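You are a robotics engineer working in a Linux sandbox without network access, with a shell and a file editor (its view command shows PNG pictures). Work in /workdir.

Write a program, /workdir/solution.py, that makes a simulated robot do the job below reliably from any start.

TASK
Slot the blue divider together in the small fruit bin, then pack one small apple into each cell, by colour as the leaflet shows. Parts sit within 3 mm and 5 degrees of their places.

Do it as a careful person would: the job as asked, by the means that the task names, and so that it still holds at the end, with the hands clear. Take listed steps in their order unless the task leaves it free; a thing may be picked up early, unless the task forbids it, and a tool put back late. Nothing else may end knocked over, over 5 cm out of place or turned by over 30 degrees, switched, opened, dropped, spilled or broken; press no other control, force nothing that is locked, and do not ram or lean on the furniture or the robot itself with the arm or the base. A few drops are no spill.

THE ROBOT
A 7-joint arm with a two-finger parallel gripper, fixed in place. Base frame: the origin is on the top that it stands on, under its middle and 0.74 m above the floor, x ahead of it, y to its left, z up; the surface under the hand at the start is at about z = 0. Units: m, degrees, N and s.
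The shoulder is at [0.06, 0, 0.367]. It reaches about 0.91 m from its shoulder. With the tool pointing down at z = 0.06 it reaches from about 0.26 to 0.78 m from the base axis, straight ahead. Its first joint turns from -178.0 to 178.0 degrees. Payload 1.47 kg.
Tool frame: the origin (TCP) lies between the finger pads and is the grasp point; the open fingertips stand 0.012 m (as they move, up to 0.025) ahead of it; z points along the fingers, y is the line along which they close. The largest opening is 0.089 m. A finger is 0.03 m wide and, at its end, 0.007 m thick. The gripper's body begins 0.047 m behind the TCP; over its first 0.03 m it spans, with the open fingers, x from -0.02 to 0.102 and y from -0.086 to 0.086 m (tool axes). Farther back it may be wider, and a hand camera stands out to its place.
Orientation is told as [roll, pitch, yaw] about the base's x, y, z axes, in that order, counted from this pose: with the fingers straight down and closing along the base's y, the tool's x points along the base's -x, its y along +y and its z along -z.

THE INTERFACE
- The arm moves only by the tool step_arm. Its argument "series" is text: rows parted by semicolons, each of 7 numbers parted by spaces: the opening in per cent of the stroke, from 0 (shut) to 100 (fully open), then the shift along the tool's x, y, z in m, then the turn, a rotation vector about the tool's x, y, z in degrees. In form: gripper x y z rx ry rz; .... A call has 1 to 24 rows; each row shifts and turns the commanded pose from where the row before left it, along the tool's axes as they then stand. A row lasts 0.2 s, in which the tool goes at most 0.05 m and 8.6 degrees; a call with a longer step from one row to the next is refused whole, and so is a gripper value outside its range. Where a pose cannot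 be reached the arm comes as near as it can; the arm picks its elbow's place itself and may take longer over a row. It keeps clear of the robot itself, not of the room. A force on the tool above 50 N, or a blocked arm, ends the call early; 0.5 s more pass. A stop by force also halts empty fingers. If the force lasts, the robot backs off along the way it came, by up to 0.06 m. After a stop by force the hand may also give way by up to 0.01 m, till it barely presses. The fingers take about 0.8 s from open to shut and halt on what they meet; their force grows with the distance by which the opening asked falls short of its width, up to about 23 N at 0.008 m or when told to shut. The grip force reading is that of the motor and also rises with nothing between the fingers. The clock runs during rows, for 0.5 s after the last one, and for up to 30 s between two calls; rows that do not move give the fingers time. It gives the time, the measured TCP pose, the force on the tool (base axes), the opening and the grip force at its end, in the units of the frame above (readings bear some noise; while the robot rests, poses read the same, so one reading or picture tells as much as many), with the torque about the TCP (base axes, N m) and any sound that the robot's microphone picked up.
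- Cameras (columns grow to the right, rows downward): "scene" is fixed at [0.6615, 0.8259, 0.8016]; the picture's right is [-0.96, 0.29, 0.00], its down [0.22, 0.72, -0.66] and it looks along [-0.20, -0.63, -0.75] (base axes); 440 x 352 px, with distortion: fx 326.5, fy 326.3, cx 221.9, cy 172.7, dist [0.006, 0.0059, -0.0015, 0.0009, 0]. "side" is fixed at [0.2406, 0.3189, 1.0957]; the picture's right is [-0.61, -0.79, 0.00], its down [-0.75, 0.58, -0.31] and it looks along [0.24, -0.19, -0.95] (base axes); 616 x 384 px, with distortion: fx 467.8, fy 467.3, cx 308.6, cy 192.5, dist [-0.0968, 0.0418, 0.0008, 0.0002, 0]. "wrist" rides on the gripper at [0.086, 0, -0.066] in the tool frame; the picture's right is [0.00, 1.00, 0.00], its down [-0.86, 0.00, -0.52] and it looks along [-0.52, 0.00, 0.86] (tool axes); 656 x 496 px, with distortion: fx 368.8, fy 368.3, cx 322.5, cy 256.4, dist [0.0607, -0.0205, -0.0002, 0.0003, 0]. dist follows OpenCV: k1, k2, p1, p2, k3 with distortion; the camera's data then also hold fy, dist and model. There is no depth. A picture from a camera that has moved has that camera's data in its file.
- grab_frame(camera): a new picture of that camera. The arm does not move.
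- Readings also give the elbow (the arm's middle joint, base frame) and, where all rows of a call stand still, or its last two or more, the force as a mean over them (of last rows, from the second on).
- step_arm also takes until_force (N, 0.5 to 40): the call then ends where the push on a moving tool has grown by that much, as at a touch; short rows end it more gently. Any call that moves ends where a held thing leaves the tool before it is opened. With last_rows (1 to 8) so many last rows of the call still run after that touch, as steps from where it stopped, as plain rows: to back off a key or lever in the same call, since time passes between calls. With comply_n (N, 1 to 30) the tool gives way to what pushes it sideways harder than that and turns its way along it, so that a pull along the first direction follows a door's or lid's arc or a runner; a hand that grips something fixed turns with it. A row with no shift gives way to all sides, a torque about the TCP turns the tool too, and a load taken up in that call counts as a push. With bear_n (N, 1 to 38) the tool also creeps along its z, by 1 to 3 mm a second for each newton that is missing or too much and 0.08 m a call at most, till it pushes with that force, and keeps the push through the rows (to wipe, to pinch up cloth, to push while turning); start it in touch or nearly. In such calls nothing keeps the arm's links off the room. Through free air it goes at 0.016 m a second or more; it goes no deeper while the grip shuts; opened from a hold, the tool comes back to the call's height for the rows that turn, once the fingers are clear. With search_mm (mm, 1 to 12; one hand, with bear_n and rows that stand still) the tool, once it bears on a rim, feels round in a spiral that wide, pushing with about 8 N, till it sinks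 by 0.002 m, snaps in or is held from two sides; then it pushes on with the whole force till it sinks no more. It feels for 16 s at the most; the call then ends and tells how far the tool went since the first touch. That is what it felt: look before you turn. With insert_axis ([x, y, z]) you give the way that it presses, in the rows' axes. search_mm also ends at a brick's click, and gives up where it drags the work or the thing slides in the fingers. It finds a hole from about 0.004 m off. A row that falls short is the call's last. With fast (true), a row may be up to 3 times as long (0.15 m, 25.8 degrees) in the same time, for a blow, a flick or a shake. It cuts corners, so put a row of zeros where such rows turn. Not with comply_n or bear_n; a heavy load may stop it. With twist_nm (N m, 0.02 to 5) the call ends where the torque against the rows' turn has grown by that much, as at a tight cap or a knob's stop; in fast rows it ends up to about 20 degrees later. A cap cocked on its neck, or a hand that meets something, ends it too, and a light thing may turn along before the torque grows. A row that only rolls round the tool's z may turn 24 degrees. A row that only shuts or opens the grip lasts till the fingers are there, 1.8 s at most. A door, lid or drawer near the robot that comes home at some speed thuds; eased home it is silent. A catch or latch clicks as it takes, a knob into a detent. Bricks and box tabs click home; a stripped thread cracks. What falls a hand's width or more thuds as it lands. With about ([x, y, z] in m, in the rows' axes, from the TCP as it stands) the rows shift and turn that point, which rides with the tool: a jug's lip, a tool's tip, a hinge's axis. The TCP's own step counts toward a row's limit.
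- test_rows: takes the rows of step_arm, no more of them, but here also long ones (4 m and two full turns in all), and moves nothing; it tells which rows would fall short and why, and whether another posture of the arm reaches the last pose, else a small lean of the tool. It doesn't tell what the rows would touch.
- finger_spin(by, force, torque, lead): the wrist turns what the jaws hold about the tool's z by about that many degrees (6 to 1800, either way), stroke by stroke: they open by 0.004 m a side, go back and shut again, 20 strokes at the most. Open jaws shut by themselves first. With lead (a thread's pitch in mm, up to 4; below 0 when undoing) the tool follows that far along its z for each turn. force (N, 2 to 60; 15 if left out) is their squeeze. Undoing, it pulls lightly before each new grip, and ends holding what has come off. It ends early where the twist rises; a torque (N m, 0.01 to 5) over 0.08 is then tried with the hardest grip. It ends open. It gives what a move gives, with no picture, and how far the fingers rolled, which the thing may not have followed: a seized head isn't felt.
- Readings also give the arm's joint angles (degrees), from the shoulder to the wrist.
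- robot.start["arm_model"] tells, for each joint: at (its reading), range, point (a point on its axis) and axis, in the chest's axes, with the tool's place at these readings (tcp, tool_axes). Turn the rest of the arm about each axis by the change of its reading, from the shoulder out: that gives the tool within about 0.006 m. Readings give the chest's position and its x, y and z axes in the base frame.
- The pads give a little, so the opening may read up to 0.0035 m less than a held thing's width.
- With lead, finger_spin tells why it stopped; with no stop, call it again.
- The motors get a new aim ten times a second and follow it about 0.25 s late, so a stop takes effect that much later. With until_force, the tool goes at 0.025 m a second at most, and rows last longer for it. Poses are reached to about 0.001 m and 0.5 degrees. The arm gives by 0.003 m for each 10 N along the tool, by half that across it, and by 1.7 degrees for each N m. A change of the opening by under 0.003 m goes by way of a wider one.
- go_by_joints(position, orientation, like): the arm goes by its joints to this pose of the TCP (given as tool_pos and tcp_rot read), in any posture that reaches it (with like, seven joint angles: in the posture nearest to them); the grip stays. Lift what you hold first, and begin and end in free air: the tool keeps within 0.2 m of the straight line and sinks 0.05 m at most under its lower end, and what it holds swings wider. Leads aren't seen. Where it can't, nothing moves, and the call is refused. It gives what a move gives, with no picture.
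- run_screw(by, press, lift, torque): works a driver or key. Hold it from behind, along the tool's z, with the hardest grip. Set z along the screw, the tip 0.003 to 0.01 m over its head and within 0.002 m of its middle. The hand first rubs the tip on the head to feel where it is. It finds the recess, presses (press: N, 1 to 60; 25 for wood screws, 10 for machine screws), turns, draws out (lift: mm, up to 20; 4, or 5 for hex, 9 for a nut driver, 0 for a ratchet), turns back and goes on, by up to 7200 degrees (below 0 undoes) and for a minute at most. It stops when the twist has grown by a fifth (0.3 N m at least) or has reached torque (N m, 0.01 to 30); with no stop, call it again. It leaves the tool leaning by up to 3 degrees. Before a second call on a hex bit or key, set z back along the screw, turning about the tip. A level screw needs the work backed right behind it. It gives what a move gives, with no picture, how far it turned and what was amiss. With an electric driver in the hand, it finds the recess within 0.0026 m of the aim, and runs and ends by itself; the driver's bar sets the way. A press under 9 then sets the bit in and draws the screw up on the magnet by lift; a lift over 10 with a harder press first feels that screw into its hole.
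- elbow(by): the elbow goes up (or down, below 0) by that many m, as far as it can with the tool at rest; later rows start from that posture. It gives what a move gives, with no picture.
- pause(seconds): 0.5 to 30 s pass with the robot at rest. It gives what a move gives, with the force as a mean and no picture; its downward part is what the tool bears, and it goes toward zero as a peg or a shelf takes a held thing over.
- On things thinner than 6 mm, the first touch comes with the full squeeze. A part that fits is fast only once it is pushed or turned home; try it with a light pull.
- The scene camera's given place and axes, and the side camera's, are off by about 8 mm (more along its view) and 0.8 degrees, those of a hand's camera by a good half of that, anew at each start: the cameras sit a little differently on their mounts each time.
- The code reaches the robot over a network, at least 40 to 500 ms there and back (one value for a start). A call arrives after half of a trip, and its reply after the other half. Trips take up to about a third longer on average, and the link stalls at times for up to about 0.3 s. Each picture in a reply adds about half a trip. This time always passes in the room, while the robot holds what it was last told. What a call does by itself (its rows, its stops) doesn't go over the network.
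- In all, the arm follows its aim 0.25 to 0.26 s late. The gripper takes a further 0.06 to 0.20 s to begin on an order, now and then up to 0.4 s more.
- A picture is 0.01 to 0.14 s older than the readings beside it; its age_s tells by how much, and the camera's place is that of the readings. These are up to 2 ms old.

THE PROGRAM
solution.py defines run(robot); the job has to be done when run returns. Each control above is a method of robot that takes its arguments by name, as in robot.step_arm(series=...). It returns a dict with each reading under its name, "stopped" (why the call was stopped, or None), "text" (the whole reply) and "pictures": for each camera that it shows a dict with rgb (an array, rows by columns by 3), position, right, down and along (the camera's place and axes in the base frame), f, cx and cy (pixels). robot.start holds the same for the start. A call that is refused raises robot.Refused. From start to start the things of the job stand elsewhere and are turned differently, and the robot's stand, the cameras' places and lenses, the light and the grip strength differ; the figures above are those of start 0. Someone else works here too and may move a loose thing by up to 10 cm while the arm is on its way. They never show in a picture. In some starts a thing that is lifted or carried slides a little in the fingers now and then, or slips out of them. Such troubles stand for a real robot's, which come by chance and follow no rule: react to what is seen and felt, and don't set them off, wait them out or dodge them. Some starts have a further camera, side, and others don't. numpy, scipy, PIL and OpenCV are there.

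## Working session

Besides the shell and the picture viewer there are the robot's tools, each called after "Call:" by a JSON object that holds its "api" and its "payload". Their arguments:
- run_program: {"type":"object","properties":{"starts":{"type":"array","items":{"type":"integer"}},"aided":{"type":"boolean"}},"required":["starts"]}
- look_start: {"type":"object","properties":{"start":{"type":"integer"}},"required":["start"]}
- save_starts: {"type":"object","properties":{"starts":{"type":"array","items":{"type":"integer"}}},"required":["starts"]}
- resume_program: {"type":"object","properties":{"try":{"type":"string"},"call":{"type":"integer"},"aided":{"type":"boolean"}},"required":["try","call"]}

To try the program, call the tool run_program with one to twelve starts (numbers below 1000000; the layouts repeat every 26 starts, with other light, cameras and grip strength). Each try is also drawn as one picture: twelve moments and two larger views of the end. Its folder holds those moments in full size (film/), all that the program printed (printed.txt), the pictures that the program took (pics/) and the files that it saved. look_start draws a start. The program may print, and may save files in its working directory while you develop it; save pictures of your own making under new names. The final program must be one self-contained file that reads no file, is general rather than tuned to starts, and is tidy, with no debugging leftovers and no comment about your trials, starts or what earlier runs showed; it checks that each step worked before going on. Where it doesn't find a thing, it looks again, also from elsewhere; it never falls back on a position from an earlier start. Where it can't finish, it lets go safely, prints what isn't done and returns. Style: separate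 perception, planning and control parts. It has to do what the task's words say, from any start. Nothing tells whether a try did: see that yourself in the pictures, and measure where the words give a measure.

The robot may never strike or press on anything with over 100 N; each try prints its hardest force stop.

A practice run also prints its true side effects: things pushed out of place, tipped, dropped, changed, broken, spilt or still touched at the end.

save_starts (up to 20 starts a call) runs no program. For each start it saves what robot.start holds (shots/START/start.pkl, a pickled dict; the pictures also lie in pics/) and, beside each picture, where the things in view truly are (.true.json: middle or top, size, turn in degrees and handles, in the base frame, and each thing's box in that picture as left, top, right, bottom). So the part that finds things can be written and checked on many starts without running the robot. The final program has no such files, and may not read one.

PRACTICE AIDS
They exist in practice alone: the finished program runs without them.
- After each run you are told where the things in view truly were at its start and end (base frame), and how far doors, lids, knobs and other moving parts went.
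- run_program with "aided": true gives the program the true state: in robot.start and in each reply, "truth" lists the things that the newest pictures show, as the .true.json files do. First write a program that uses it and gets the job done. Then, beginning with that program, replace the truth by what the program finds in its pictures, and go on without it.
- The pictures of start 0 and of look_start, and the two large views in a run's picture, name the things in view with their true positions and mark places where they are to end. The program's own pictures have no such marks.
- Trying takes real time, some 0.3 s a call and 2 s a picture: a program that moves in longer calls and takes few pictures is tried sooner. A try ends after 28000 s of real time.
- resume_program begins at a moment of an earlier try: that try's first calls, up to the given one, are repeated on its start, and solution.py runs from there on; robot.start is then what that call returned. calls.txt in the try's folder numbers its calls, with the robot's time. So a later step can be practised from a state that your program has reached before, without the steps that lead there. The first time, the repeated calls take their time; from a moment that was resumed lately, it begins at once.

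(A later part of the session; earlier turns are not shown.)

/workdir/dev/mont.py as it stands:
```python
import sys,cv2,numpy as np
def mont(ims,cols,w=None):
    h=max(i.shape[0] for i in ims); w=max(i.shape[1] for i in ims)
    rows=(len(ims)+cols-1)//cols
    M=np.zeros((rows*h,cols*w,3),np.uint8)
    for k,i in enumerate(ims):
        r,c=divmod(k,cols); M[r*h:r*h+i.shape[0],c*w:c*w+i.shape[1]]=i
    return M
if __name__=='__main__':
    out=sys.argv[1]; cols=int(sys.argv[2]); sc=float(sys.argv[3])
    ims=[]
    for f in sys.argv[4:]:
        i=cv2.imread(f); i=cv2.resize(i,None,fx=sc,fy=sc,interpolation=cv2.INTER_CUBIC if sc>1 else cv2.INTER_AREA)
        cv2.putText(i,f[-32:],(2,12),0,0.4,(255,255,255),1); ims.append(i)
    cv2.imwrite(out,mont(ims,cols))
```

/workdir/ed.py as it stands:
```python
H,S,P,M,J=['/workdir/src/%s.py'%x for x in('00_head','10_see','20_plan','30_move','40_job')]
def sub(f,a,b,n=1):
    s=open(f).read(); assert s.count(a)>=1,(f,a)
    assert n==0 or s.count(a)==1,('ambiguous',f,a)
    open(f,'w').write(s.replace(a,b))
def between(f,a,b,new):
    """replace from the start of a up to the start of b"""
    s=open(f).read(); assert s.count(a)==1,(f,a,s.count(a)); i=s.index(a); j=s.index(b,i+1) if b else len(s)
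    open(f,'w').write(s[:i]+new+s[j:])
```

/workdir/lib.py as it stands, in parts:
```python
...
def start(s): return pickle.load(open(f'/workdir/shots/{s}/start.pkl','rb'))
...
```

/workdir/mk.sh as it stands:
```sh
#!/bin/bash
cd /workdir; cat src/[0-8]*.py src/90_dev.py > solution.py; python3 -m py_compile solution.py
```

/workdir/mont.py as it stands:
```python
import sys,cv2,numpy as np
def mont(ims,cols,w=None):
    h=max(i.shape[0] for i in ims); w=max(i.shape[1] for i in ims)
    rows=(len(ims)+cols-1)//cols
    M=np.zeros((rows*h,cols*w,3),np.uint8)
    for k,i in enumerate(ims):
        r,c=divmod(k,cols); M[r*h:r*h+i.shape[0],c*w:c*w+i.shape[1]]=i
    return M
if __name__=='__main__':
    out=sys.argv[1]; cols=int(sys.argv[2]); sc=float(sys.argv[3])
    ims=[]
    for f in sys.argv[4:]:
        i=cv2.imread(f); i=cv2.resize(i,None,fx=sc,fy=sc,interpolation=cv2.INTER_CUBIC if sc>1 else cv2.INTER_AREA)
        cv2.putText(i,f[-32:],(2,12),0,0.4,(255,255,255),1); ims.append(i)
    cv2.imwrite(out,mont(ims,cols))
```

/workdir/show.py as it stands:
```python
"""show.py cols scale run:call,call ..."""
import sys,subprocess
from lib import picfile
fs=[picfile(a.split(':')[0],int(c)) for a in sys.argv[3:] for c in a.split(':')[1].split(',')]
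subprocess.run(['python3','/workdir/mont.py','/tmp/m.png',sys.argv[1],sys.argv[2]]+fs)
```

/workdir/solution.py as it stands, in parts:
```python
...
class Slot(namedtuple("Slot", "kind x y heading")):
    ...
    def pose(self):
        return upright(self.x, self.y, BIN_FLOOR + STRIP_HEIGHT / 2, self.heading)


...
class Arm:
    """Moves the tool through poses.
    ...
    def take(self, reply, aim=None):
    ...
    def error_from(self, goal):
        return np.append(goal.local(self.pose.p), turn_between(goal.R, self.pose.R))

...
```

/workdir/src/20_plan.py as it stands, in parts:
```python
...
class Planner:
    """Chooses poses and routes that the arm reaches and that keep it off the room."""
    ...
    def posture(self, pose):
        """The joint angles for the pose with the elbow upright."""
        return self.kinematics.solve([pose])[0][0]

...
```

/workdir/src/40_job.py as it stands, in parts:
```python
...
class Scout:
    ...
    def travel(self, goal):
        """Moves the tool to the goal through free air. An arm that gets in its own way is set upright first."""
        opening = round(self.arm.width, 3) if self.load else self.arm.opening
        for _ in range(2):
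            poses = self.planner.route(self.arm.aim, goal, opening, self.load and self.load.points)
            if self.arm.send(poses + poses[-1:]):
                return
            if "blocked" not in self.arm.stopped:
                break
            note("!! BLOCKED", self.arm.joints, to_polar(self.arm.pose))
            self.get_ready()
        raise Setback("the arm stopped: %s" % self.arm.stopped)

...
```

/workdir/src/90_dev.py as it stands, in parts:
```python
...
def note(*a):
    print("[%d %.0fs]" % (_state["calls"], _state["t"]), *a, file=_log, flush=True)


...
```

Call:
{"api": "run_program", "payload": {"starts": [260004,260027,260028,260031], "aided": true}}

```text
start 260004: the program ran to its end; ended at 807 s after 455 calls; force stops 0; side effects: none; picture: runs/053_start260004/film.png
truly, at the start (base frame, m): small fruit bin middle [0.392, 0.023, 0.028], turned 123.0 degrees; long divider strip middle [0.768, 0.261, 0.03], turned -58.0 degrees; short divider strip middle [0.722, 0.233, 0.03], turned -58.0 degrees; long divider strip middle [0.676, 0.204, 0.03], turned -58.0 degrees; short divider strip middle [0.63, 0.176, 0.03], turned -58.0 degrees; small apple middle [0.137, -0.133, 0.03], turned 67.0 degrees; small apple middle [0.106, -0.207, 0.029], turned 134.0 degrees; small apple middle [0.075, -0.28, 0.029], turned -159.0 degrees; small apple middle [0.211, -0.163, 0.029], turned -92.0 degrees; small apple middle [0.179, -0.237, 0.03], turned -25.0 degrees; small apple middle [0.147, -0.311, 0.029], turned 42.0 degrees; small apple middle [0.284, -0.196, 0.03], turned 109.0 degrees; small apple middle [0.254, -0.27, 0.029], turned 176.0 degrees; small apple middle [0.222, -0.342, 0.03], turned -117.0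 degrees; packing leaflet middle [0.619, -0.215, 0.133], turned -132.0 degrees
truly, at the end (base frame, m): small fruit bin middle [0.397, 0.027, 0.028], turned 122.0 degrees; long divider strip middle [0.429, 0.048, 0.025], turned -58.0 degrees; short divider strip middle [0.421, -0.011, 0.025], turned 32.0 degrees; long divider strip middle [0.364, 0.006, 0.025], turned -58.0 degrees; short divider strip middle [0.372, 0.064, 0.025], turned -148.0 degrees; small apple middle [0.137, -0.133, 0.03], turned 67.0 degrees; small apple middle [0.106, -0.207, 0.029], turned 134.0 degrees; small apple middle [0.075, -0.28, 0.029], turned -159.0 degrees; small apple middle [0.211, -0.163, 0.029], turned -92.0 degrees; small apple middle [0.179, -0.237, 0.03], turned -25.0 degrees; small apple middle [0.147, -0.311, 0.029], turned 42.0 degrees; small apple middle [0.284, -0.196, 0.03], turned 109.0 degrees; small apple middle [0.254, -0.27, 0.029], turned 176.0 degrees; small apple middle [0.222, -0.342, 0.03], turned -117.0 degrees
Looking again, because dropped.
Looking again, because the strip does not go all the way down.
Looking again, because the strip does not go all the way down.
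Looking again, because a long strip has come out of its groove.
The divider is in and the apples are packed.

start 260027: the program ran to its end; ended at 692 s after 396 calls; force stops 0; side effects: none; picture: runs/053_start260027/film.png
truly, at the start (base frame, m): small fruit bin middle [0.416, -0.265, 0.028], turned -22.0 degrees; long divider strip middle [0.821, -0.338, 0.03], turned -74.0 degrees; short divider strip middle [0.769, -0.353, 0.03], turned -74.0 degrees; long divider strip middle [0.717, -0.368, 0.03], turned -74.0 degrees; short divider strip middle [0.665, -0.383, 0.03], turned -74.0 degrees; small apple middle [0.117, -0.292, 0.03], turned 3.0 degrees; small apple middle [0.037, -0.298, 0.029], turned 70.0 degrees; small apple middle [-0.041, -0.303, 0.029], turned 137.0 degrees; small apple middle [0.123, -0.372, 0.029], turned -156.0 degrees; small apple middle [0.043, -0.376, 0.03], turned -89.0 degrees; small apple middle [-0.038, -0.381, 0.029], turned -22.0 degrees; small apple middle [0.127, -0.452, 0.03], turned 45.0 degrees; small apple middle [0.047, -0.458, 0.029], turned 112.0 degrees; small apple middle [-0.032, -0.462, 0.03], turned 179.0 degrees
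truly, at the end (base frame, m): small fruit bin middle [0.421, -0.268, 0.028], turned -22.0 degrees; long divider strip middle [0.406, -0.304, 0.025], turned -22.0 degrees; short divider strip middle [0.381, -0.251, 0.025], turned -112.0 degrees; long divider strip middle [0.436, -0.232, 0.025], turned -22.0 degrees; short divider strip middle [0.462, -0.285, 0.025], turned 68.0 degrees; small apple middle [0.117, -0.292, 0.03], turned 3.0 degrees; small apple middle [0.037, -0.298, 0.029], turned 70.0 degrees; small apple middle [-0.041, -0.303, 0.029], turned 137.0 degrees; small apple middle [0.123, -0.372, 0.029], turned -156.0 degrees; small apple middle [0.043, -0.376, 0.03], turned -89.0 degrees; small apple middle [-0.038, -0.381, 0.029], turned -22.0 degrees; small apple middle [0.127, -0.452, 0.03], turned 45.0 degrees; small apple middle [0.047, -0.458, 0.029], turned 112.0 degrees; small apple middle [-0.032, -0.462, 0.03], turned 179.0 degrees
Looking again, because dropped.
Looking again, because the strip does not go all the way down.
Looking again, because a long strip has come out of its groove.
The divider is in and the apples are packed.

start 260028: the program ran to its end; ended at 703 s after 396 calls; force stops 0; side effects: none; picture: runs/053_start260028/film.png
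truly, at the start (base frame, m): small fruit bin middle [0.325, -0.169, 0.028], turned 95.0 degrees; long divider strip middle [0.312, 0.222, 0.03], turned 31.0 degrees; short divider strip middle [0.339, 0.175, 0.03], turned 31.0 degrees; long divider strip middle [0.367, 0.129, 0.03], turned 31.0 degrees; short divider strip middle [0.394, 0.082, 0.03], turned 31.0 degrees; small apple middle [0.223, -0.392, 0.03], turned 84.0 degrees; small apple middle [0.216, -0.472, 0.029], turned 151.0 degrees; small apple middle [0.208, -0.55, 0.029], turned -142.0 degrees; small apple middle [0.303, -0.399, 0.029], turned -75.0 degrees; small apple middle [0.295, -0.479, 0.03], turned -8.0 degrees; small apple middle [0.286, -0.559, 0.029], turned 59.0 degrees; small apple middle [0.529, -0.433, 0.026], turned -27.0 degrees; small apple middle [0.375, -0.488, 0.029], turned -167.0 degrees; small apple middle [0.366, -0.567, 0.03], turned -100.0 degrees; apple tray middle [0.295, -0.479, 0.007], turned -96.0 degrees
truly, at the end (base frame, m): small fruit bin middle [0.322, -0.162, 0.028], turned 95.0 degrees; long divider strip middle [0.361, -0.159, 0.025], turned -85.0 degrees; short divider strip middle [0.319, -0.118, 0.025], turned 5.0 degrees; long divider strip middle [0.283, -0.166, 0.025], turned -85.0 degrees; short divider strip middle [0.326, -0.207, 0.025], turned 5.0 degrees; small apple middle [0.223, -0.392, 0.03], turned 84.0 degrees; small apple middle [0.216, -0.472, 0.029], turned 151.0 degrees; small apple middle [0.208, -0.55, 0.029], turned -142.0 degrees; small apple middle [0.303, -0.399, 0.029], turned -75.0 degrees; small apple middle [0.295, -0.479, 0.03], turned -8.0 degrees; small apple middle [0.286, -0.559, 0.029], turned 59.0 degrees;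 small apple middle [0.529, -0.433, 0.026], turned -27.0 degrees; small apple middle [0.375, -0.488, 0.029], turned -167.0 degrees; small apple middle [0.366, -0.567, 0.03], turned -100.0 degrees; packing leaflet middle [0.61, -0.123, 0.133], turned -90.0 degrees
Looking again, because dropped.
Looking again, because a long strip has come out of its groove.
Looking again, because the arm stopped: stopped in row 9: the held thing left the tool; the commanded pose is now the measured one.
The divider is in and the apples are packed.

start 260031: the program ran to its end; ended at 830 s after 429 calls; force stops 0; side effects: none; picture: runs/053_start260031/film.png
truly, at the start (base frame, m): small fruit bin middle [0.444, -0.044, 0.028], turned -60.0 degrees; long divider strip middle [0.235, 0.299, 0.03], turned 44.0 degrees; short divider strip middle [0.273, 0.26, 0.03], turned 44.0 degrees; long divider strip middle [0.31, 0.221, 0.03], turned 44.0 degrees; short divider strip middle [0.348, 0.182, 0.03], turned 44.0 degrees; small apple middle [0.592, -0.244, 0.03], turned 118.0 degrees; small apple middle [0.63, -0.315, 0.029], turned -175.0 degrees; small apple middle [0.668, -0.384, 0.029], turned -108.0 degrees; small apple middle [0.662, -0.206, 0.029], turned -41.0 degrees; small apple middle [0.7, -0.277, 0.03], turned 26.0 degrees; small apple middle [0.737, -0.348, 0.029], turned 93.0 degrees; small apple middle [0.734, -0.169, 0.03], turned 160.0 degrees; small apple middle [0.772, -0.239, 0.029], turned -133.0 degrees; small apple middle [0.808, -0.31, 0.03], turned -66.0 degrees; apple tray middle [0.7, -0.277, 0.007], turned -62.0 degrees
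truly, at the end (base frame, m): small fruit bin middle [0.443, -0.044, 0.028], turned -60.0 degrees; long divider strip middle [0.476, -0.025, 0.025], turned -60.0 degrees; short divider strip middle [0.42, -0.007, 0.025], turned 30.0 degrees; long divider strip middle [0.409, -0.064, 0.025], turned -60.0 degrees; short divider strip middle [0.465, -0.083, 0.025], turned 30.0 degrees; small apple middle [0.592, -0.244, 0.03], turned 118.0 degrees; small apple middle [0.63, -0.315, 0.029], turned -175.0 degrees; small apple middle [0.668, -0.384, 0.029], turned -108.0 degrees; small apple middle [0.662, -0.206, 0.029], turned -41.0 degrees; small apple middle [0.7, -0.277, 0.03], turned 26.0 degrees; small apple middle [0.737, -0.348, 0.029], turned 93.0 degrees; small apple middle [0.734, -0.169, 0.03], turned 160.0 degrees; small apple middle [0.772, -0.239, 0.029], turned -133.0 degrees; small apple middle [0.808, -0.31, 0.03], turned -66.0 degrees; packing leaflet middle [0.694, 0.145, 0.133], turned -44.0 degrees; strip rack middle [0.293, 0.239, 0.012], turned -45.0 degrees
Looking again, because dropped.
Looking again, because the strip does not go all the way down.
Looking again, because a long strip has come out of its groove.
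Looking again, because the arm stopped: stopped in row 7: the held thing left the tool; the commanded pose is now the measured one.
The divider is in and the apples are packed.
```

```bash
cd /workdir && for s in 260004 260028 260031; do echo == $s; grep -E "DROP|DRAG|SHIFTED|stray fit|gripped|SETBACK|laid|inserted|pressed|Stopped" runs/053_start$s/log.txt | cut -c1-130 | tail -n +7; done
```

```text
== 260004
[123 224s] !! SHIFTED [  -0.1287   -0.9904   -2.0927 -100.7913 -699.8863 -130.3603]
[133 242s] gripped strip 0.0028 [-2.1342  0.     20.193 ] polar [17.0896  0.5958  0.0508 75.4648  0.      0.    ]
[137 250s] !! DROP at [0.4528 0.0917 0.1537] share 0.66 slot 2
[139 252s] SETBACK dropped
[152 269s]   stray fit short [0.4374 0.0826 0.0595] 4.2 pitch -17.9 roll 0.6 [0.0339 0.2101 0.5897] [0.0608 0.1315] [0.96, 0.97, 0
[158 281s] gripped strip 0.003 [ 0.6166  0.     19.5588] polar [ 12.4541   0.3799   0.0792   8.1902  -2.0239 -18.1364]
[192 341s] inserted [  0.1156   0.6652 -15.2338   0.1005  -0.2998   0.2074]
[193 341s] SETBACK the strip does not go all the way down
[218 384s]   stray fit short [0.544  0.134  0.0022] -39.6 pitch -0.1 roll 88.6 [0.1709 0.359  1.1647] [0.1126 0.2336] [1.0, 1.0, 1
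[228 404s] gripped strip 0.0397 [-16.0686   0.      22.0611] polar [14.0134  0.5115  0.0178 53.5728 -0.0564 -0.0417]
[238 420s] laid [-0.4743 -0.2461 -1.3536  0.1     0.0002  0.1993] 0.0397
[254 443s]   stray fit short [0.4073 0.1414 0.0576] -12.0 pitch -0.0 roll 89.1 [0.1832 0.3989 1.0544] [0.1682 0.2679] [1.0, 1.0, 1
[259 458s] gripped strip 0.005 [ 0.5055  0.     20.9037] polar [ 20.768    0.369    0.084   32.738   41.3097 -26.6214]
[292 514s] inserted [ -0.2642  -0.3764 -13.789    0.3002  -0.2998   0.0908]
[293 514s] SETBACK the strip does not go all the way down
[310 548s] SETBACK a long strip has come out of its groove
[321 564s]   stray fit long [ 0.3575 -0.001   0.0249] -59.1 pitch 0.1 roll 0.3 [0.3282 0.6518 3.7562] [0.1669 0.2801] [1.0, 1.0, 1
[328 578s] gripped strip 0.0031 [ 2.2337  0.     18.5429] polar [-0.205   0.2975  0.0456 58.8517  0.2891 -0.1908]
[360 633s] inserted [ 0.6072  1.2024  0.5502  0.0001 -0.1     0.1169]
[368 649s] pressed 0.0 -0.4
[380 669s] gripped strip 0.0028 [-0.9356  0.     21.4058] polar [  17.119     0.5963    0.0508 -104.4516    0.        0.    ]
[400 707s] inserted [ 0.9042  0.2318 -0.1868  0.      0.      0.0947]
[410 727s] pressed 0.0 -0.4
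[421 745s] gripped strip 0.0029 [-0.1962  0.     21.3996] polar [19.3285  0.7015  0.0508 77.6107  0.      0.    ]
[440 781s] inserted [ 0.1298  0.7332 -0.193   0.      0.      0.0761]
[448 798s] pressed 0.0 -0.5
== 260028
[119 219s] !! SHIFTED [ -0.0248   0.7237  -0.5839 300.       0.1661  63.4337]
[128 237s] gripped strip 0.0027 [ 1.2116  0.     20.884 ] polar [32.176   0.3298  0.0507  1.5674  0.      0.    ]
[132 242s] !! DROP at [0.3535 0.1354 0.1468] share 0.16 slot 2
[134 245s] SETBACK dropped
[143 258s] SETBACK a long strip has come out of its groove
[156 274s]   stray fit long [ 0.2905 -0.1718  0.0246] 96.6 pitch -0.2 roll 0.1 [0.3286 0.7515 3.4663] [0.1422 0.2518] [1.0, 1.0, 1
[161 288s] gripped strip 0.0032 [-0.5152  0.     21.5335] polar [-36.7123   0.2875   0.0453  46.6511   0.1037   0.2477]
[203 363s] inserted [-0.3789 -0.7028  0.5495  0.1998 -0.1004 -0.2443]
[213 383s] pressed 0.0 -0.4
[225 403s] gripped strip 0.0029 [ 0.741   0.     20.5897] polar [24.8301  0.3159  0.0507 -2.903   0.      0.    ]
[248 443s] inserted [-0.4858  0.0387 -9.2943 -0.2012 -0.4995 -0.2698]
[256 460s] pressed 0.0 -0.5
[268 480s] gripped strip 0.0028 [ 0.9117  0.     20.0923] polar [ 13.9411   0.3443   0.0507 -16.6651   0.       0.    ]
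[272 487s] SETBACK the arm stopped: stopped in row 9: the held thing left the tool; the commanded pose is now the measured one
[289 509s]   stray fit short [ 0.384  -0.0643  0.0512] 176.9 pitch 7.6 roll 87.4 [0.     0.     0.6225] [0.1133 0.2679] [0.85, 0.8
[296 527s] gripped strip 0.0402 [-0.2546  0.     15.5157] polar [-11.2724   0.3283   0.0662  -8.1487   1.0813  -7.5514]
[304 541s] laid [ 0.2135  0.3177 -0.9594  0.0002  0.2    -0.0863] 0.0402
[316 559s]   stray fit short [ 0.2625 -0.2677  0.058 ] 140.3 pitch -0.1 roll 89.9 [0.1355 0.3411 1.5759] [0.1557 0.2605] [1.0, 1.0
[323 579s] gripped strip 0.0397 [ 0.3195 -0.     20.5402] polar [-52.8968   0.3357   0.074  -13.1858  -0.0201   0.0859]
[332 594s] laid [-0.0686  0.1726 -1.4145 -0.1    -0.0001  0.1008] 0.0397
[346 614s]   stray fit short [ 0.3907 -0.063   0.0576] -39.9 pitch -0.0 roll 89.2 [0.0761 0.3378 1.2931] [0.1086 0.202 ] [1.0, 1.0
[351 626s] gripped strip 0.0048 [-0.1535  0.     22.1753] polar [-12.415    0.3315   0.0839  27.4346  43.6025 -22.6931]
[380 676s] inserted [ 0.3185  0.4813  0.8914  0.0001  0.1    -0.0956]
[389 693s] pressed 0.0 -0.5
== 260031
[125 249s] !! SHIFTED [ -0.9452  -0.2341  -0.6013 199.6438 300.2367 135.3386]
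[135 270s] gripped strip 0.0029 [ 2.269   0.     18.3022] polar [50.6496  0.3349  0.0509  6.6813  0.      0.    ]
[139 277s] !! DROP at [0.4048 0.0729 0.1522] share 0.7 slot 2
[141 281s] SETBACK dropped
[156 304s]   stray fit short [ 0.3896 -0.0145  0.3879] -126.4 pitch -47.1 roll 53.9 [0.     0.1719 1.6992] [0.3949 0.4129] [0.19, 
[156 304s]   stray fit short [0.387  0.0655 0.0696] -147.2 pitch 4.2 roll 0.7 [0.     0.     0.1838] [0.0453 0.075 ] [0.57, 0.47]
[156 304s]   stray fit short [0.387  0.0655 0.0696] -147.2 pitch 4.2 roll 0.6 [0.     0.     0.1869] [0.0432 0.0779] [0.56, 0.46]
[168 326s]   stray fit short [0.3876 0.0659 0.069 ] -147.0 pitch 4.1 roll 0.8 [0.1203 0.4053 0.8473] [0.2491 0.5077] [1.0, 1.0, 1.
[174 340s] gripped strip 0.0027 [ 0.6493  0.     22.6853] polar [ 11.3338   0.3326   0.0897 -21.5966   0.7249  -4.1026]
[206 400s] inserted [ -0.3793  -0.479  -17.816    0.0996   0.2002   0.2331]
[207 400s] SETBACK the strip does not go all the way down
[224 436s]   stray fit short [ 0.5181 -0.0872  0.0371] 122.2 pitch 2.0 roll 90.2 [0.     0.     0.0116] [0.902  2.1004] [0.47, 0.3
[232 450s]   stray fit short [ 0.505  -0.0885  0.0187] 116.6 pitch -5.4 roll -179.7 [0.     0.     0.3023] [0.2322 0.3502] [0.52, 
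[236 458s] SETBACK a long strip has come out of its groove
[249 477s]   stray fit long [ 0.4723 -0.0276  0.0251] -62.1 pitch 0.0 roll -0.5 [0.4345 0.831  3.0272] [0.1482 0.3081] [1.0, 1.0, 
[256 494s] gripped strip 0.0026 [-0.146   0.     20.6249] polar [-3.8148  0.4133  0.0458 58.3195 -0.2347  0.4214]
[287 554s] inserted [ 0.3963 -0.1817  1.1236  0.1     0.0001  0.0823]
[294 570s] pressed 0.0 -0.8
[304 589s] gripped strip 0.0029 [-0.7784  0.     19.6014] polar [50.5038  0.3345  0.0509  6.4776  0.      0.    ]
[308 596s] SETBACK the arm stopped: stopped in row 7: the held thing left the tool; the commanded pose is now the measured one
[328 631s]   stray fit short [0.2802 0.2281 0.0265] -138.4 pitch 4.0 roll 68.8 [0.1919 0.4143 1.1322] [0.218  0.3269] [1.0, 1.0, 1
[334 645s] gripped strip 0.0034 [-3.013   0.     22.2694] polar [ 46.2015   0.3151   0.0549   5.6257 -28.9817  -1.32  ]
[374 723s] inserted [ 0.2486 -0.1071  1.7681 -0.1003 -0.2999 -0.1151]
[384 743s] pressed 0.0 -0.6
[395 764s] gripped strip 0.003 [-1.2102  0.     20.5216] polar [ 31.9962   0.3412   0.0509 -12.659    0.       0.    ]
[414 801s] inserted [ 0.0546 -0.0049 -0.7797  0.      0.     -0.0302]
[424 822s] pressed 0.0 -0.8
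```

```bash
cd /workdir && awk '/^\[19[3-9] |^\[20[0-9] /' runs/053_start260004/log.txt | grep -v joints | cut -c1-170; awk '$1>=192 && $1<=204' runs/053_start260004/calls.txt | cut -c1-200; python3 show.py 3 0.7 053_start260004:193,205,208,299,305,310
```

```text
[193 341s]   truth in hand [-0.0001 -0.0003  0.0199] tilt 0
[193 341s] SETBACK the strip does not go all the way down
[195 347s]   TEXT ['out of reach, approached as far as the arm can: row 9 (row 9: joint 6, 7 at its end (1 is at the shoulder); short by 0.009 m and 3.0 degrees)']
[197 352s]   TEXT ['out of reach, approached as far as the arm can: row 3 (row 3: joint 7 at its end (1 is at the shoulder); short by 0.005 m and 1.0 degrees)']
[198 353s]   TEXT ['out of reach, approached as far as the arm can: row 2 (row 2: joint 7 at its end (1 is at the shoulder); short by 0.006 m and 0.0 degrees)']
[199 354s]   TEXT ['out of reach, approached as far as the arm can: row 1 (row 1: joint 7 at its end (1 is at the shoulder); short by 0.005 m and 1.0 degrees)']
[202 360s]   TEXT ['out of reach, approached as far as the arm can: row 4 (row 4: joint 6, 7 at its end (1 is at the shoulder); short by 0.009 m and 2.0 degrees)']
[202 360s] !! POSTURE
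[203 361s]   TEXT ['out of reach, approached as far as the arm can: row 1 (row 1: joint 6, 7 at its end (1 is at the shoulder); short by 0.023 m and 6.0 degrees)']
[204 363s]   TEXT ['out of reach, approached as far as the arm can: row 3 (row 3: joint 6, 7 at its end (1 is at the shoulder); short by 0.031 m and 0.0 degrees)']
[208 371s] bin moved [ 0.9325 -0.5079  0.    ] -0.01
192 340.6 s step_arm
193 340.9 s grab_frame
194 343.6 s step_arm
195 347.0 s step_arm
196 350.2 s step_arm
197 351.6 s step_arm
198 352.9 s step_arm
199 354.2 s step_arm
200 356.5 s step_arm
201 358.5 s step_arm
202 360.2 s step_arm
203 361.2 s step_arm
204 362.6 s step_arm
```

View /tmp/m.png

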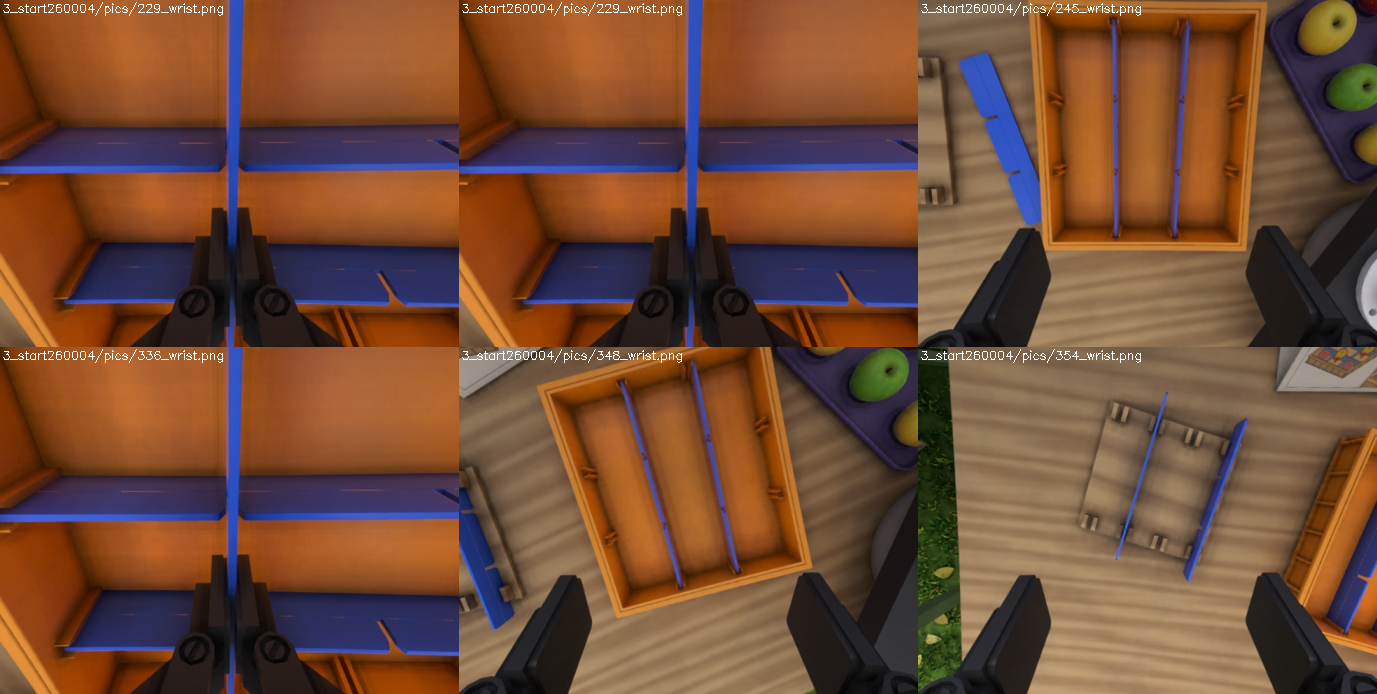

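```bash
cd /workdir && cat src/30_move.py; sed -n '/    def posture/,/    def clearance/p' src/20_plan.py | head -60; grep -c "out of reach" runs/04[4-9]*/log.txt runs/05*/log.txt | grep -v ":0"
```

```text
# ======================================================================================
# Control
# ======================================================================================

class Arm:
    """Moves the tool through poses.

    Rows count from the pose that was last commanded, and the arm follows that pose only to within
    a dead band. So the commanded pose is tracked, and drawn gently towards the measured one.
    """

    DEAD_BAND = np.array([0.0006] * 3 + [0.3] * 3)

    def __init__(self, robot):
        self.robot = robot
        self.opening = OPEN
        self.take(robot.start)

    def take(self, reply, aim=None):
        axes = Rotation.from_euler("xyz", reply["tcp_rot"], degrees=True).as_matrix()
        self.pose = Pose(np.array(reply["tool_pos"], float), axes @ TOOL_DOWN)
        self.joints = np.array(reply["joint angles"], float)
        self.wrench = np.array([reply["ft_force"], reply["torque"]], float)
        self.width = reply["gripper_width"]
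        self.stopped = reply.get("stopped")
        if aim is None or self.stopped:
            self.aim = self.pose
        else:
            error = self.error_from(aim)
            change = error - 0.7 * np.clip(error, -self.DEAD_BAND, self.DEAD_BAND)
            self.aim = aim @ Pose(change[:3], turn_by(change[3:]))

    def error_from(self, goal):
        return np.append(goal.local(self.pose.p), turn_between(goal.R, self.pose.R))

    def send(self, poses, **stops):
        """Runs through the poses; false if the robot stopped early."""
        for first in range(0, len(poses), 24):
            rows, last = [], self.aim
            for pose in poses[first:first + 24]:
                row = [100 * min(self.opening / OPEN, 1), *last.local(pose.p), *turn_between(last.R, pose.R)]
                rows.append(" ".join("%.5f" % number for number in row))
                last = pose
            self.take(self.robot.step_arm(series=";".join(rows), **stops), last)
            if self.stopped:
                return False
        return True

    def path(self, *legs):
        """The poses of straight moves, each given as (goal, length of a row)."""
        poses = [self.aim]
        for goal, step in legs:
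            start = poses[-1]
            rotation = turn_between(start.R, goal.R)
            count = int(np.ceil(max(np.linalg.norm(goal.p - start.p) / step, np.linalg.norm(rotation) / 7.5, 1)))
            poses += [Pose(start.p + (goal.p - start.p) * k / count, start.R @ turn_by(rotation * k / count))
                      for k in range(1, count + 1)]
        return poses[1:]

    def follow(self, poses):
        if not self.send(poses + poses[-1:]):
            raise Setback("the arm stopped: %s" % self.stopped)

    def move(self, goal, step=0.04):
        self.follow(self.path((goal, step)))

    def rise(self, by, step=0.02):
        self.move(self.aim.shifted(by * UP), step)

    def settle(self, goal):
        """Moves to the goal and corrects what is left over beyond the dead band."""
        for _ in range(3):
            self.move(goal, 0.025)
            if (np.abs(self.error_from(goal)) < 1.2 * self.DEAD_BAND).all():
                return
        if (np.abs(self.error_from(goal)) > 5 * self.DEAD_BAND).any():
            raise Setback("the arm fell short of its goal")

    def probe(self, goal, force):
        """Moves gently to the goal and rests there, so that the wrench is a mean; true if it was stopped."""
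        poses = self.path((goal, 0.002))
        return not self.send(poses + poses[-1:] * 4, until_force=force)

    def feel(self, force, *legs):
        """Makes the straight moves till something pushes back with the force; true if it did.

        A touch counts once it is felt twice at the same place.
        """
        poses, touch = self.path(*legs), None
        while not self.send(poses, until_force=force):
            if touch is not None and np.linalg.norm(self.pose.p - touch) < 0.002:
                return True
            touch = self.pose.p
            passed = np.argmin([np.linalg.norm(pose.p - touch) for pose in poses])
            poses = poses[min(passed + 1, len(poses) - 1):]
        if np.linalg.norm(self.pose.p - poses[-1].p) > 0.006:
            raise Setback("the arm fell short of its goal")
        return False

    def grip(self, opening):
        self.opening = opening
        self.send([self.aim] * 2)

    def take_posture(self, goal, joints):
        """Goes to the goal by the joints, into the posture nearest to those given, and comes to rest."""
        angles = Rotation.from_matrix(goal.R @ TOOL_DOWN).as_euler("xyz", degrees=True)
        with contextlib.suppress(self.robot.Refused):
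            self.take(self.robot.go_by_joints(
                position=goal.p.tolist(), orientation=angles.tolist(), like=joints.tolist()))
        self.move(goal)

    def picture(self, camera):
        return self.robot.grab_frame(camera=camera)["pictures"][camera]


    def posture(self, pose):
        """The joint angles for the pose with the elbow upright."""
        return self.kinematics.solve([pose])[0][0]

    def can_swing(self, joints, other_joints):
        places, axes, _, _ = self.kinematics.forward(np.linspace(joints, other_joints, 9))
        return self.clearance([Pose(*pair) for pair in zip(places, axes)], OPEN, travelling=True).min() > MARGIN

    def cheapest(self, purpose, options, opening, load=None, travelling=False, margin=MARGIN, floor=LOW_THINGS):
        """Of (cost, poses, result) options, the result of the cheapest whose poses are all clear."""
        options = sorted(options, key=lambda option: option[0])
        for first in range(0, len(options), 60):
            batch = options[first:first + 60]
            gaps = self.clearance([pose for _, poses, _ in batch for pose in poses], opening, load, travelling, floor)
            parts = np.split(gaps, np.cumsum([len(poses) for _, poses, _ in batch])[:-1])
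            for part, (_, _, result) in zip(parts, batch):
                if part.min() >= margin:
                    return result
        raise OutOfReach("no way to %s was found" % purpose)

    @staticmethod
    def can(plan, *arguments):
        try:
            plan(*arguments)
        except OutOfReach:
            return False
        return True

    def view_pose(self, target, distance, near, facing=UP, lean_cost=0.03, turn_cost=0.012, opening=OPEN, load=None):
        """A pose, like near if it can be, whose camera sees the target squarely, clear of the fingers."""
        sight = np.array([-np.sin(np.radians(22)), 0.0, np.cos(np.radians(22))])
        leans = [np.zeros(3)] + [size * turn("z", way)[:, 0] for size in (11, 22, 33) for way in range(0, 360, 30)]
        wrists = np.append(np.arange(-150, 151, 30), to_polar(near)[3])
        options = []
        for wrist, lean in itertools.product(wrists, leans):
            yaw = 180 + azimuth(target) - wrist
            R = tool_axes(yaw, turn("z", yaw) @ lean)
            pose = Pose(target - R @ (CAMERA_PLACE + distance * sight), R)
            slant = np.degrees(np.arccos(np.clip(-facing @ R @ sight, -1, 1)))
            line = target + np.linspace(0.03, 0.15, 9)[:, None] * (R @ -sight)
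            hidden = max(0.0, APPLE_RADIUS - box_distance(line, PLATE).min()) / 0.005
            cramped = max(0.0, 0.27 - np.linalg.norm(pose.apply([0, 0, -0.28])[:2] - SHOULDER)) / 0.03
            cost = ((slant / 12) ** 2 + hidden + cramped
                    + lean_cost * np.linalg.norm(lean) + turn_cost * abs(wrist - wrists[-1]))
            options.append((cost, [pose], pose))
        return self.cheapest("look at it", options, opening, load, True, 2 * MARGIN)

    def past_plate(self, points, margin, bends):
        """The first of the bends with which a thing's way up keeps its points off the plate; or None."""
        return next((bend for bend in bends
                     if box_distance(points + polyline(way_up(bend))[:, None], PLATE).min() > margin), None)

    def times_tried(self, pose):
        """How many of the grasps so far were like this one."""
        return sum(level_distance(pose.p, other.p) < 0.02 and np.trace(pose.R.T @ other.R) > 2.92
                   for other in self.tried)

    def option(self, cost, grasp):
        """The grasp as an option to choose from; it costs more each time that it has been tried."""
        return cost + 3 * self.times_tried(grasp.pose), grasp.poses, grasp
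runs/048_start260012/log.txt:6
runs/052_start260019/log.txt:38
runs/053_start260004/log.txt:7
```

```bash
cd /workdir && grep -E "DROP|DRAG|TEXT|POSTURE|THREADING|stray fit|gripped|SETBACK|laid|inserted|pressed|on rim" runs/052_start260019/log.txt | cut -c1-175 | awk '/TEXT/{if(n++>3 && n%8) next} !/TEXT/{n=0} {print}' | head -50; grep -B3 -A3 "TEXT" runs/048_start260012/log.txt | cut -c1-175 | head -24; sed -n 1,63p src/90_dev.py | grep -n "TEXT" -B6 -A3
```

```text
[34 66s] gripped strip 0.0028 [-1.9214  0.     20.3998] polar [-17.9942   0.6962   0.0505  87.8908   0.       0.    ]
[36 70s] SETBACK the arm stopped: stopped in row 13: the held thing left the tool; the commanded pose is now the measured one
[54 106s] gripped strip 0.0031 [ 1.8508  0.     21.223 ] polar [-17.8975   0.6957   0.0505 -91.6885   0.       0.    ]
[58 113s] !! DROP at [ 0.6446 -0.2484  0.1482] share 0.26 slot 0
[60 116s] SETBACK dropped
[73 138s]   stray fit long [ 0.6182 -0.2325  0.0069] -108.2 pitch 0.6 roll 103.2 [0.1584 0.3933 1.3562] [0.2572 0.4006] [1.0, 1.0, 1.0]
[82 161s] gripped strip 0.0397 [36.7292  0.     23.2387] polar [-19.1214   0.6004   0.022   89.1201   0.7805  -9.9888]
[91 180s] laid [-0.3727 -0.6701 -0.6792  0.      0.0182  0.103 ] 0.0397
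[105 203s]   stray fit long [ 0.3115 -0.3753  0.0578] 124.0 pitch -0.1 roll 90.2 [0.1567 0.4396 1.4534] [0.1717 0.4502] [1.0, 1.0, 1.0]
[112 220s] gripped strip 0.0035 [-0.5212  0.     21.5912] polar [-54.4721   0.452    0.0811   1.4348 -55.225    1.4858]
[121 237s] on rim [ -0.4409   0.2082 -11.3084   0.1     -0.1      0.0202]
[143 280s] inserted [ 1.1815 -0.1321  1.4916  0.0001  0.2    -0.0799]
[151 298s] pressed 0.0 -0.1
[161 320s] gripped strip 0.0047 [ 0.6939  0.     21.7913] polar [-17.75     0.7954   0.0487  88.2206   0.6831 -21.9894]
[165 327s] !! DROP at [ 0.7281 -0.2955  0.1451] share 0.21 slot 1
[167 330s] SETBACK dropped
[180 351s]   stray fit long [ 0.77   -0.2844  0.3711] -108.4 pitch -54.7 roll -72.7 [0.3842 0.9884 1.7644] [0.2283 0.5039] [0.28, 0.3, 0.46]
[180 351s]   stray fit long [ 0.7233 -0.2602  0.3814] -68.9 pitch 56.6 roll -36.6 [0.4119 0.8751 1.7644] [0.4033 0.4786] [0.15, 0.35, 0.47]
[180 351s]   stray fit long [ 0.7469 -0.3029  0.0282] -89.1 pitch 0.0 roll -21.2 [0.259  0.5353 9.2804] [0.1421 0.2744] [1.0, 1.0, 1.0]
[187 366s] gripped strip 0.0028 [-59.3737   0.      20.4778] polar [-28.43     0.7629   0.0491  60.6851   6.7569 -12.0198]
[197 387s] on rim [ 0.2183  0.0126  0.0782 -0.1     0.1     0.0537]
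[220 433s] inserted [ 0.7749 -0.0557  1.1782 -0.1006 -0.4999 -0.1468]
[227 448s] pressed 0.0 -0.5
[236 465s] gripped strip 0.0027 [-0.7125  0.     20.1086] polar [-18.2593   0.6505   0.0505  87.4294   0.       0.    ]
[240 472s] !! DROP at [ 0.5544 -0.2878  0.1477] share 0.63 slot 2
[242 476s] SETBACK dropped
[253 491s]   stray fit short [ 0.5164 -0.2768  0.0533] 71.9 pitch -4.0 roll 90.1 [0.0478 0.2849 1.1355] [0.1763 0.3192] [0.83, 0.8, 1.0]
[260 506s] gripped strip 0.0033 [-1.3963  0.     22.9056] polar [-31.7496   0.5212   0.0766  78.3992  15.6264 -52.7534]
[269 524s] on rim [-0.6952  0.1964 -8.6941  0.1     0.0001  0.0722]
[275 534s]   TEXT ['out of reach, approached as far as the arm can: row 6 (row 6: joint 6, 7 at its end (1 is at the shoulder); short by 0.025 m and 7.0 degrees)']
[277 536s]   TEXT ['out of reach, approached as far as the arm can: row 1 (row 1: joint 6, 7 at its end (1 is at the shoulder); short by 0.019 m and 4.0 degrees)']
[278 537s]   TEXT ['out of reach, approached as far as the arm can: row 1 (row 1: joint 6, 7 at its end (1 is at the shoulder); short by 0.019 m and 4.0 degrees)']
[279 538s]   TEXT ['out of reach, approached as far as the arm can: row 1 (row 1: joint 6, 7 at its end (1 is at the shoulder); short by 0.021 m and 4.0 degrees)']
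[279 538s] THREADING the arm fell short of its goal
[280 539s]   TEXT ['out of reach, approached as far as the arm can: row 1 (row 1: joint 6, 7 at its end (1 is at the shoulder); short by 0.004 m and 1.0 degrees)']
[283 543s]   TEXT ['out of reach, approached as far as the arm can: row 1 (row 1: joint 6, 7 at its end (1 is at the shoulder); short by 0.005 m and 1.0 degrees)']
[285 545s]   TEXT ['out of reach, approached as far as the arm can: row 1 (row 1: joint 6, 7 at its end (1 is at the shoulder); short by 0.019 m and 3.0 degrees)']
[286 546s]   TEXT ['out of reach, approached as far as the arm can: row 1 (row 1: joint 6, 7 at its end (1 is at the shoulder); short by 0.02 m and 3.0 degrees)']
[287 548s] THREADING the arm fell short of its goal
[288 549s]   TEXT ['out of reach, approached as far as the arm can: row 1 (row 1: joint 6, 7 at its end (1 is at the shoulder); short by 0.004 m and 1.0 degrees)']
[289 550s]   TEXT ['out of reach, approached as far as the arm can: row 1 (row 1: joint 6, 7 at its end (1 is at the shoulder); short by 0.018 m and 4.0 degrees)']
[291 552s]   TEXT ['out of reach, approached as far as the arm can: row 1 (row 1: joint 6, 7 at its end (1 is at the shoulder); short by 0.032 m and 6.0 degrees)']
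[293 554s]   TEXT ['out of reach, approached as far as the arm can: row 1 (row 1: joint 6, 7 at its end (1 is at the shoulder); short by 0.017 m and 3.0 degrees)']
[295 556s] THREADING the arm fell short of its goal
[296 557s]   TEXT ['out of reach, approached as far as the arm can: row 2 (row 2: joint 6, 7 at its end (1 is at the shoulder); short by 0.007 m and 1.0 degrees)']
[297 558s]   TEXT ['out of reach, approached as far as the arm can: row 1 (row 1: joint 6, 7 at its end (1 is at the shoulder); short by 0.019 m and 3.0 degrees)']
[298 558s] SETBACK the strip did not enter its grooves
[317 596s]   stray fit short [ 0.528  -0.2795  0.0536] 71.0 pitch -3.9 roll 90.0 [0.1424 0.4006 1.0912] [0.1814 0.3275] [0.83, 1.0, 1.0]
[322 610s] gripped strip 0.0032 [-0.154   0.     21.1405] polar [-31.2444   0.537    0.0823  79.3645  12.5294 -43.3444]
[332 630s] on rim [ 0.1966  0.3407 -8.5592 -0.2993  0.2011 -0.4102]
[387 609s] SETBACK the fingers met something beside the strip
[389 614s]   joints [ -91.9496   63.9524  111.7023  -26.2094  140.4595  -97.384  -137.0259]
[389 614s] !! POSTURE
[390 616s]   TEXT ['out of reach, approached as far as the arm can: row 9 (row 9: joint 6, 7 at its end (1 is at the shoulder); short by 0.009 m and 8.0 degrees)']
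[391 617s]   TEXT ['out of reach, approached as far as the arm can: row 1 (row 1: joint 6, 7 at its end (1 is at the shoulder); short by 0.02 m and 0.0 degrees)']
[392 618s]   TEXT ['out of reach, approached as far as the arm can: row 1 (row 1: joint 6, 7 at its end (1 is at the shoulder); short by 0.007 m and 7.0 degrees)']
[393 620s]   joints after [ -79.8496   85.8524  112.7023  -22.0094  120.9595 -112.984  -116.6259]
[394 620s] bin moved [-0.1373  0.1864  0.    ] 0.0
[395 623s]   joints [ -70.4269   70.8662  104.1558  -25.9983  124.2441 -117.6102 -125.9893]
[395 623s] !! POSTURE
[396 625s]   TEXT ['out of reach, approached as far as the arm can: row 8 (row 8: joint 6, 7 at its end (1 is at the shoulder); short by 0.003 m and 4.0 degrees)']
[397 626s]   TEXT ['out of reach, approached as far as the arm can: row 1 (row 1: joint 6, 7 at its end (1 is at the shoulder); short by 0.011 m and 0.0 degrees)']
[400 635s]   joints after [-12.6269  -0.6338  12.1558  -0.0983   6.9441   0.4898  -5.1893]
[401 635s] strips []
[402 638s]   joints [ 18.0355  -2.5398 -17.3199   0.6658 -13.6515  -3.3517  11.5123]
--
    raise Unfinished("a %s strip could not be set into its grooves" % slot.kind)
<run_path>.Unfinished: a short strip could not be set into its grooves

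[519 849s]   TEXT ['out of reach, approached as far as the arm can: row 9 (row 9: joint 6, 7 at its end (1 is at the shoulder); short by 0.014 m and 6.0 degrees)']
[519 849s] !! SCORE strips 3 1.0 tilt 0 apples 0 [] tilts []
25-        def call(**kw):
26-            r = f(**kw); _state["calls"] += 1
27-            if "tool_pos" in r:
28-                self._last = r; _state["t"] = r["time"]
29-                if r["stopped"] and "as much as was asked" not in r["stopped"]: note("  STOP", r["stopped"][:150])
30-                extra = [l for l in r["text"].split("\n") if "sound" in l or "short" in l or "hear" in l]
31:                if extra: note("  TEXT", extra)
32-            if "truth" in r:
33-                _state["truth"] = r["truth"]; _state["all"] = r["truth"] + _state.get("all", [])[:200]
34-            if name == "grab_frame" and "truth" in r and self._last["gripper_width"] < 0.06:
```

```bash
cd /workdir && ./mk.sh && cat >> solution.py <<'EOF'


def run(robot):
    arm, planner = Arm(robot), Planner(robot.start)
    print("dev", (arm.joints - planner.posture(arm.pose)).round(), arm.joints, robot.start["elbow"], arm.pose.p)
    for by in (0.3, 0.3):
        r = robot.elbow(by=by); before = arm.pose; arm.take(r)
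        print("dev", (arm.joints - planner.posture(arm.pose)).round(), r["elbow"], arm.error_from(before), r["time"], r["stopped"], r["text"][:150])
EOF
grep -n "def ready_pose" -A8 src/20_plan.py
```

```text
82:def ready_pose(near):
83-    """A pose in the open air, not far round from the one given."""
84-    around, _, _, wrist, _, _ = to_polar(near)
85-    return from_polar([around, 0.36, 0.36, 90 * np.sign(wrist), 0, 0])
86-
87-
88-def way_up(bend):
89-    """Shifts that lead a thing out of its place, the last one clear of everything."""
90-    return np.array([bend, [*bend[:2], 0.045], [*bend[:2], 0.095 + bend[2] / 2]])
```

Call:
{"api": "resume_program", "payload": {"try": "052_start260019", "call": 274, "aided": true}}

```text
start 260019: the program ran to its end; ended at 532 s after 2 calls; force stops 0; side effects: none; picture: runs/054_start260019/film.png
truly, at the start (base frame, m): small fruit bin middle [0.415, -0.317, 0.028], turned 169.0 degrees; long divider strip middle [0.825, -0.245, 0.03], turned -106.0 degrees; short divider strip middle [0.773, -0.23, 0.03], turned -106.0 degrees; long divider strip middle [0.722, -0.216, 0.03], turned -106.0 degrees; short divider strip middle [0.67, -0.201, 0.03], turned -106.0 degrees; small apple middle [0.186, -0.284, 0.03], turned -1.0 degrees; small apple middle [0.105, -0.283, 0.029], turned 66.0 degrees; small apple middle [0.026, -0.282, 0.029], turned 133.0 degrees; small apple middle [0.185, -0.364, 0.029], turned -160.0 degrees; small apple middle [0.105, -0.362, 0.03], turned -93.0 degrees; small apple middle [0.024, -0.36, 0.029], turned -26.0 degrees; small apple middle [0.182, -0.444, 0.03], turned 41.0 degrees; small apple middle [0.103, -0.444, 0.029], turned 108.0 degrees;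 small apple middle [0.023, -0.441, 0.03], turned 175.0 degrees; apple tray middle [0.105, -0.363, 0.007], turned 179.0 degrees; packing leaflet middle [0.445, -0.611, 0.133], turned 178.0 degrees
truly, at the end (base frame, m): small fruit bin middle [0.423, -0.318, 0.028], turned 168.0 degrees; long divider strip middle [0.738, -0.295, 0.02], turned -104.0 degrees; short divider strip middle [0.784, -0.233, 0.03], turned -106.0 degrees; long divider strip middle [0.61, -0.242, 0.002], turned -101.0 degrees; short divider strip middle [0.539, -0.275, 0.042], turned -108.0 degrees; small apple middle [0.186, -0.284, 0.03], turned -1.0 degrees; small apple middle [0.105, -0.283, 0.029], turned 66.0 degrees; small apple middle [0.026, -0.282, 0.029], turned 133.0 degrees; small apple middle [0.185, -0.364, 0.029], turned -160.0 degrees; small apple middle [0.105, -0.362, 0.03], turned -93.0 degrees; small apple middle [0.024, -0.36, 0.029], turned -26.0 degrees; small apple middle [0.182, -0.444, 0.03], turned 41.0 degrees; small apple middle [0.103, -0.444, 0.029], turned 108.0 degrees; small apple middle [0.023, -0.441, 0.03], turned 175.0 degrees; apple tray middle [0.105, -0.363, 0.007], turned 179.0 degrees; packing leaflet middle [0.445, -0.611, 0.133], turned 178.0 degrees
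dev [-45.   8.  43.  -2. -33.   5.  24.] [-100.6   26.9   43.3  130.3  -34.1   34.2   24.7] [0.0629, -0.1699, 0.6131] [ 0.3145 -0.3768  0.1169]
dev [-14.   1.  13.  -0.  -9.   0.   7.] [0.1206, -0.133, 0.6279] [ 0.0001 -0.      0.0001  0.1    -0.0004  0.1   ] 530.1 None time: 530.1
tool_pos: [0.3146, -0.3769, 0.1168]
tcp_rot: [0.2, 0.0, 123.8]
ft_force: [-0.1, 0.2, 0.3]
torque: [0.04, -0.05, 0.02]
gripper_width: 0.000
dev [-14.   1.  14.  -0.  -9.   0.   7.] [0.1206, -0.133, 0.6279] [-0.0001 -0.0001  0.0001 -0.1     0.     -0.    ] 531.4 None time: 531.4
tool_pos: [0.3146, -0.3768, 0.1167]
tcp_rot: [0.3, 0.0, 123.8]
ft_force: [-1.1, 1.1, -0.3]
torque: [0.03, 0.0, 0.03]
gripper_width: 0.0001
```

```bash
cd /workdir && grep -n "raise_elbow" src/*.py; python3 - <<'EOF'
from ed import *
if 'raise_elbow' not in open(M).read():
    sub(M,'''    def picture(self, camera):''','''    def raise_elbow(self):
        """Lifts the elbow as high as it goes, with the tool at rest."""
        with contextlib.suppress(self.robot.Refused):
            self.take(self.robot.elbow(by=0.3), self.aim)

    def picture(self, camera):''')
    sub(J,'''        opening = round(self.arm.width, 3) if self.load else self.arm.opening
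''','''        if np.abs(self.planner.posture(self.arm.pose) - self.arm.joints).max() > 30:
            before = self.arm.joints  # DEV
            self.arm.raise_elbow()
            note("!! ELBOW", (before - self.planner.posture(self.arm.pose)).round(), (self.arm.joints - self.planner.posture(self.arm.pose)).round(), self.arm.pose.p)
        opening = round(self.arm.width, 3) if self.load else self.arm.opening
''')
EOF
sed -n 26,44p src/40_job.py; sed -n 14,24p src/90_dev.py; ./mk.sh && cat dev/drop4.py >> solution.py && python3 -c "import ast;ast.parse(open('solution.py').read())"
```

```text
    # ---- looking ---------------------------------------------------------------------

    def travel(self, goal):
        """Moves the tool to the goal through free air. An arm that gets in its own way is set upright first."""
        if np.abs(self.planner.posture(self.arm.pose) - self.arm.joints).max() > 30:
            before = self.arm.joints  # DEV
            self.arm.raise_elbow()
            note("!! ELBOW", (before - self.planner.posture(self.arm.pose)).round(), (self.arm.joints - self.planner.posture(self.arm.pose)).round(), self.arm.pose.p)
        opening = round(self.arm.width, 3) if self.load else self.arm.opening
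        for _ in range(2):
            poses = self.planner.route(self.arm.aim, goal, opening, self.load and self.load.points)
            if self.arm.send(poses + poses[-1:]):
                return
            if "blocked" not in self.arm.stopped:
                break
            note("!! BLOCKED", self.arm.joints, to_polar(self.arm.pose))
            self.get_ready()
        raise Setback("the arm stopped: %s" % self.arm.stopped)

    d = [p - t["centre"] for t in _state.get("truth", []) if t["name"] == "small apple"]
    return 1000 * min(d, key=np.linalg.norm) if d else None


class _Spy:
    def __init__(self, robot):
        self._r = robot; self.start = robot.start; self.Refused = robot.Refused; self._last = robot.start

    def __getattr__(self, name):
        f = getattr(self._r, name)
```

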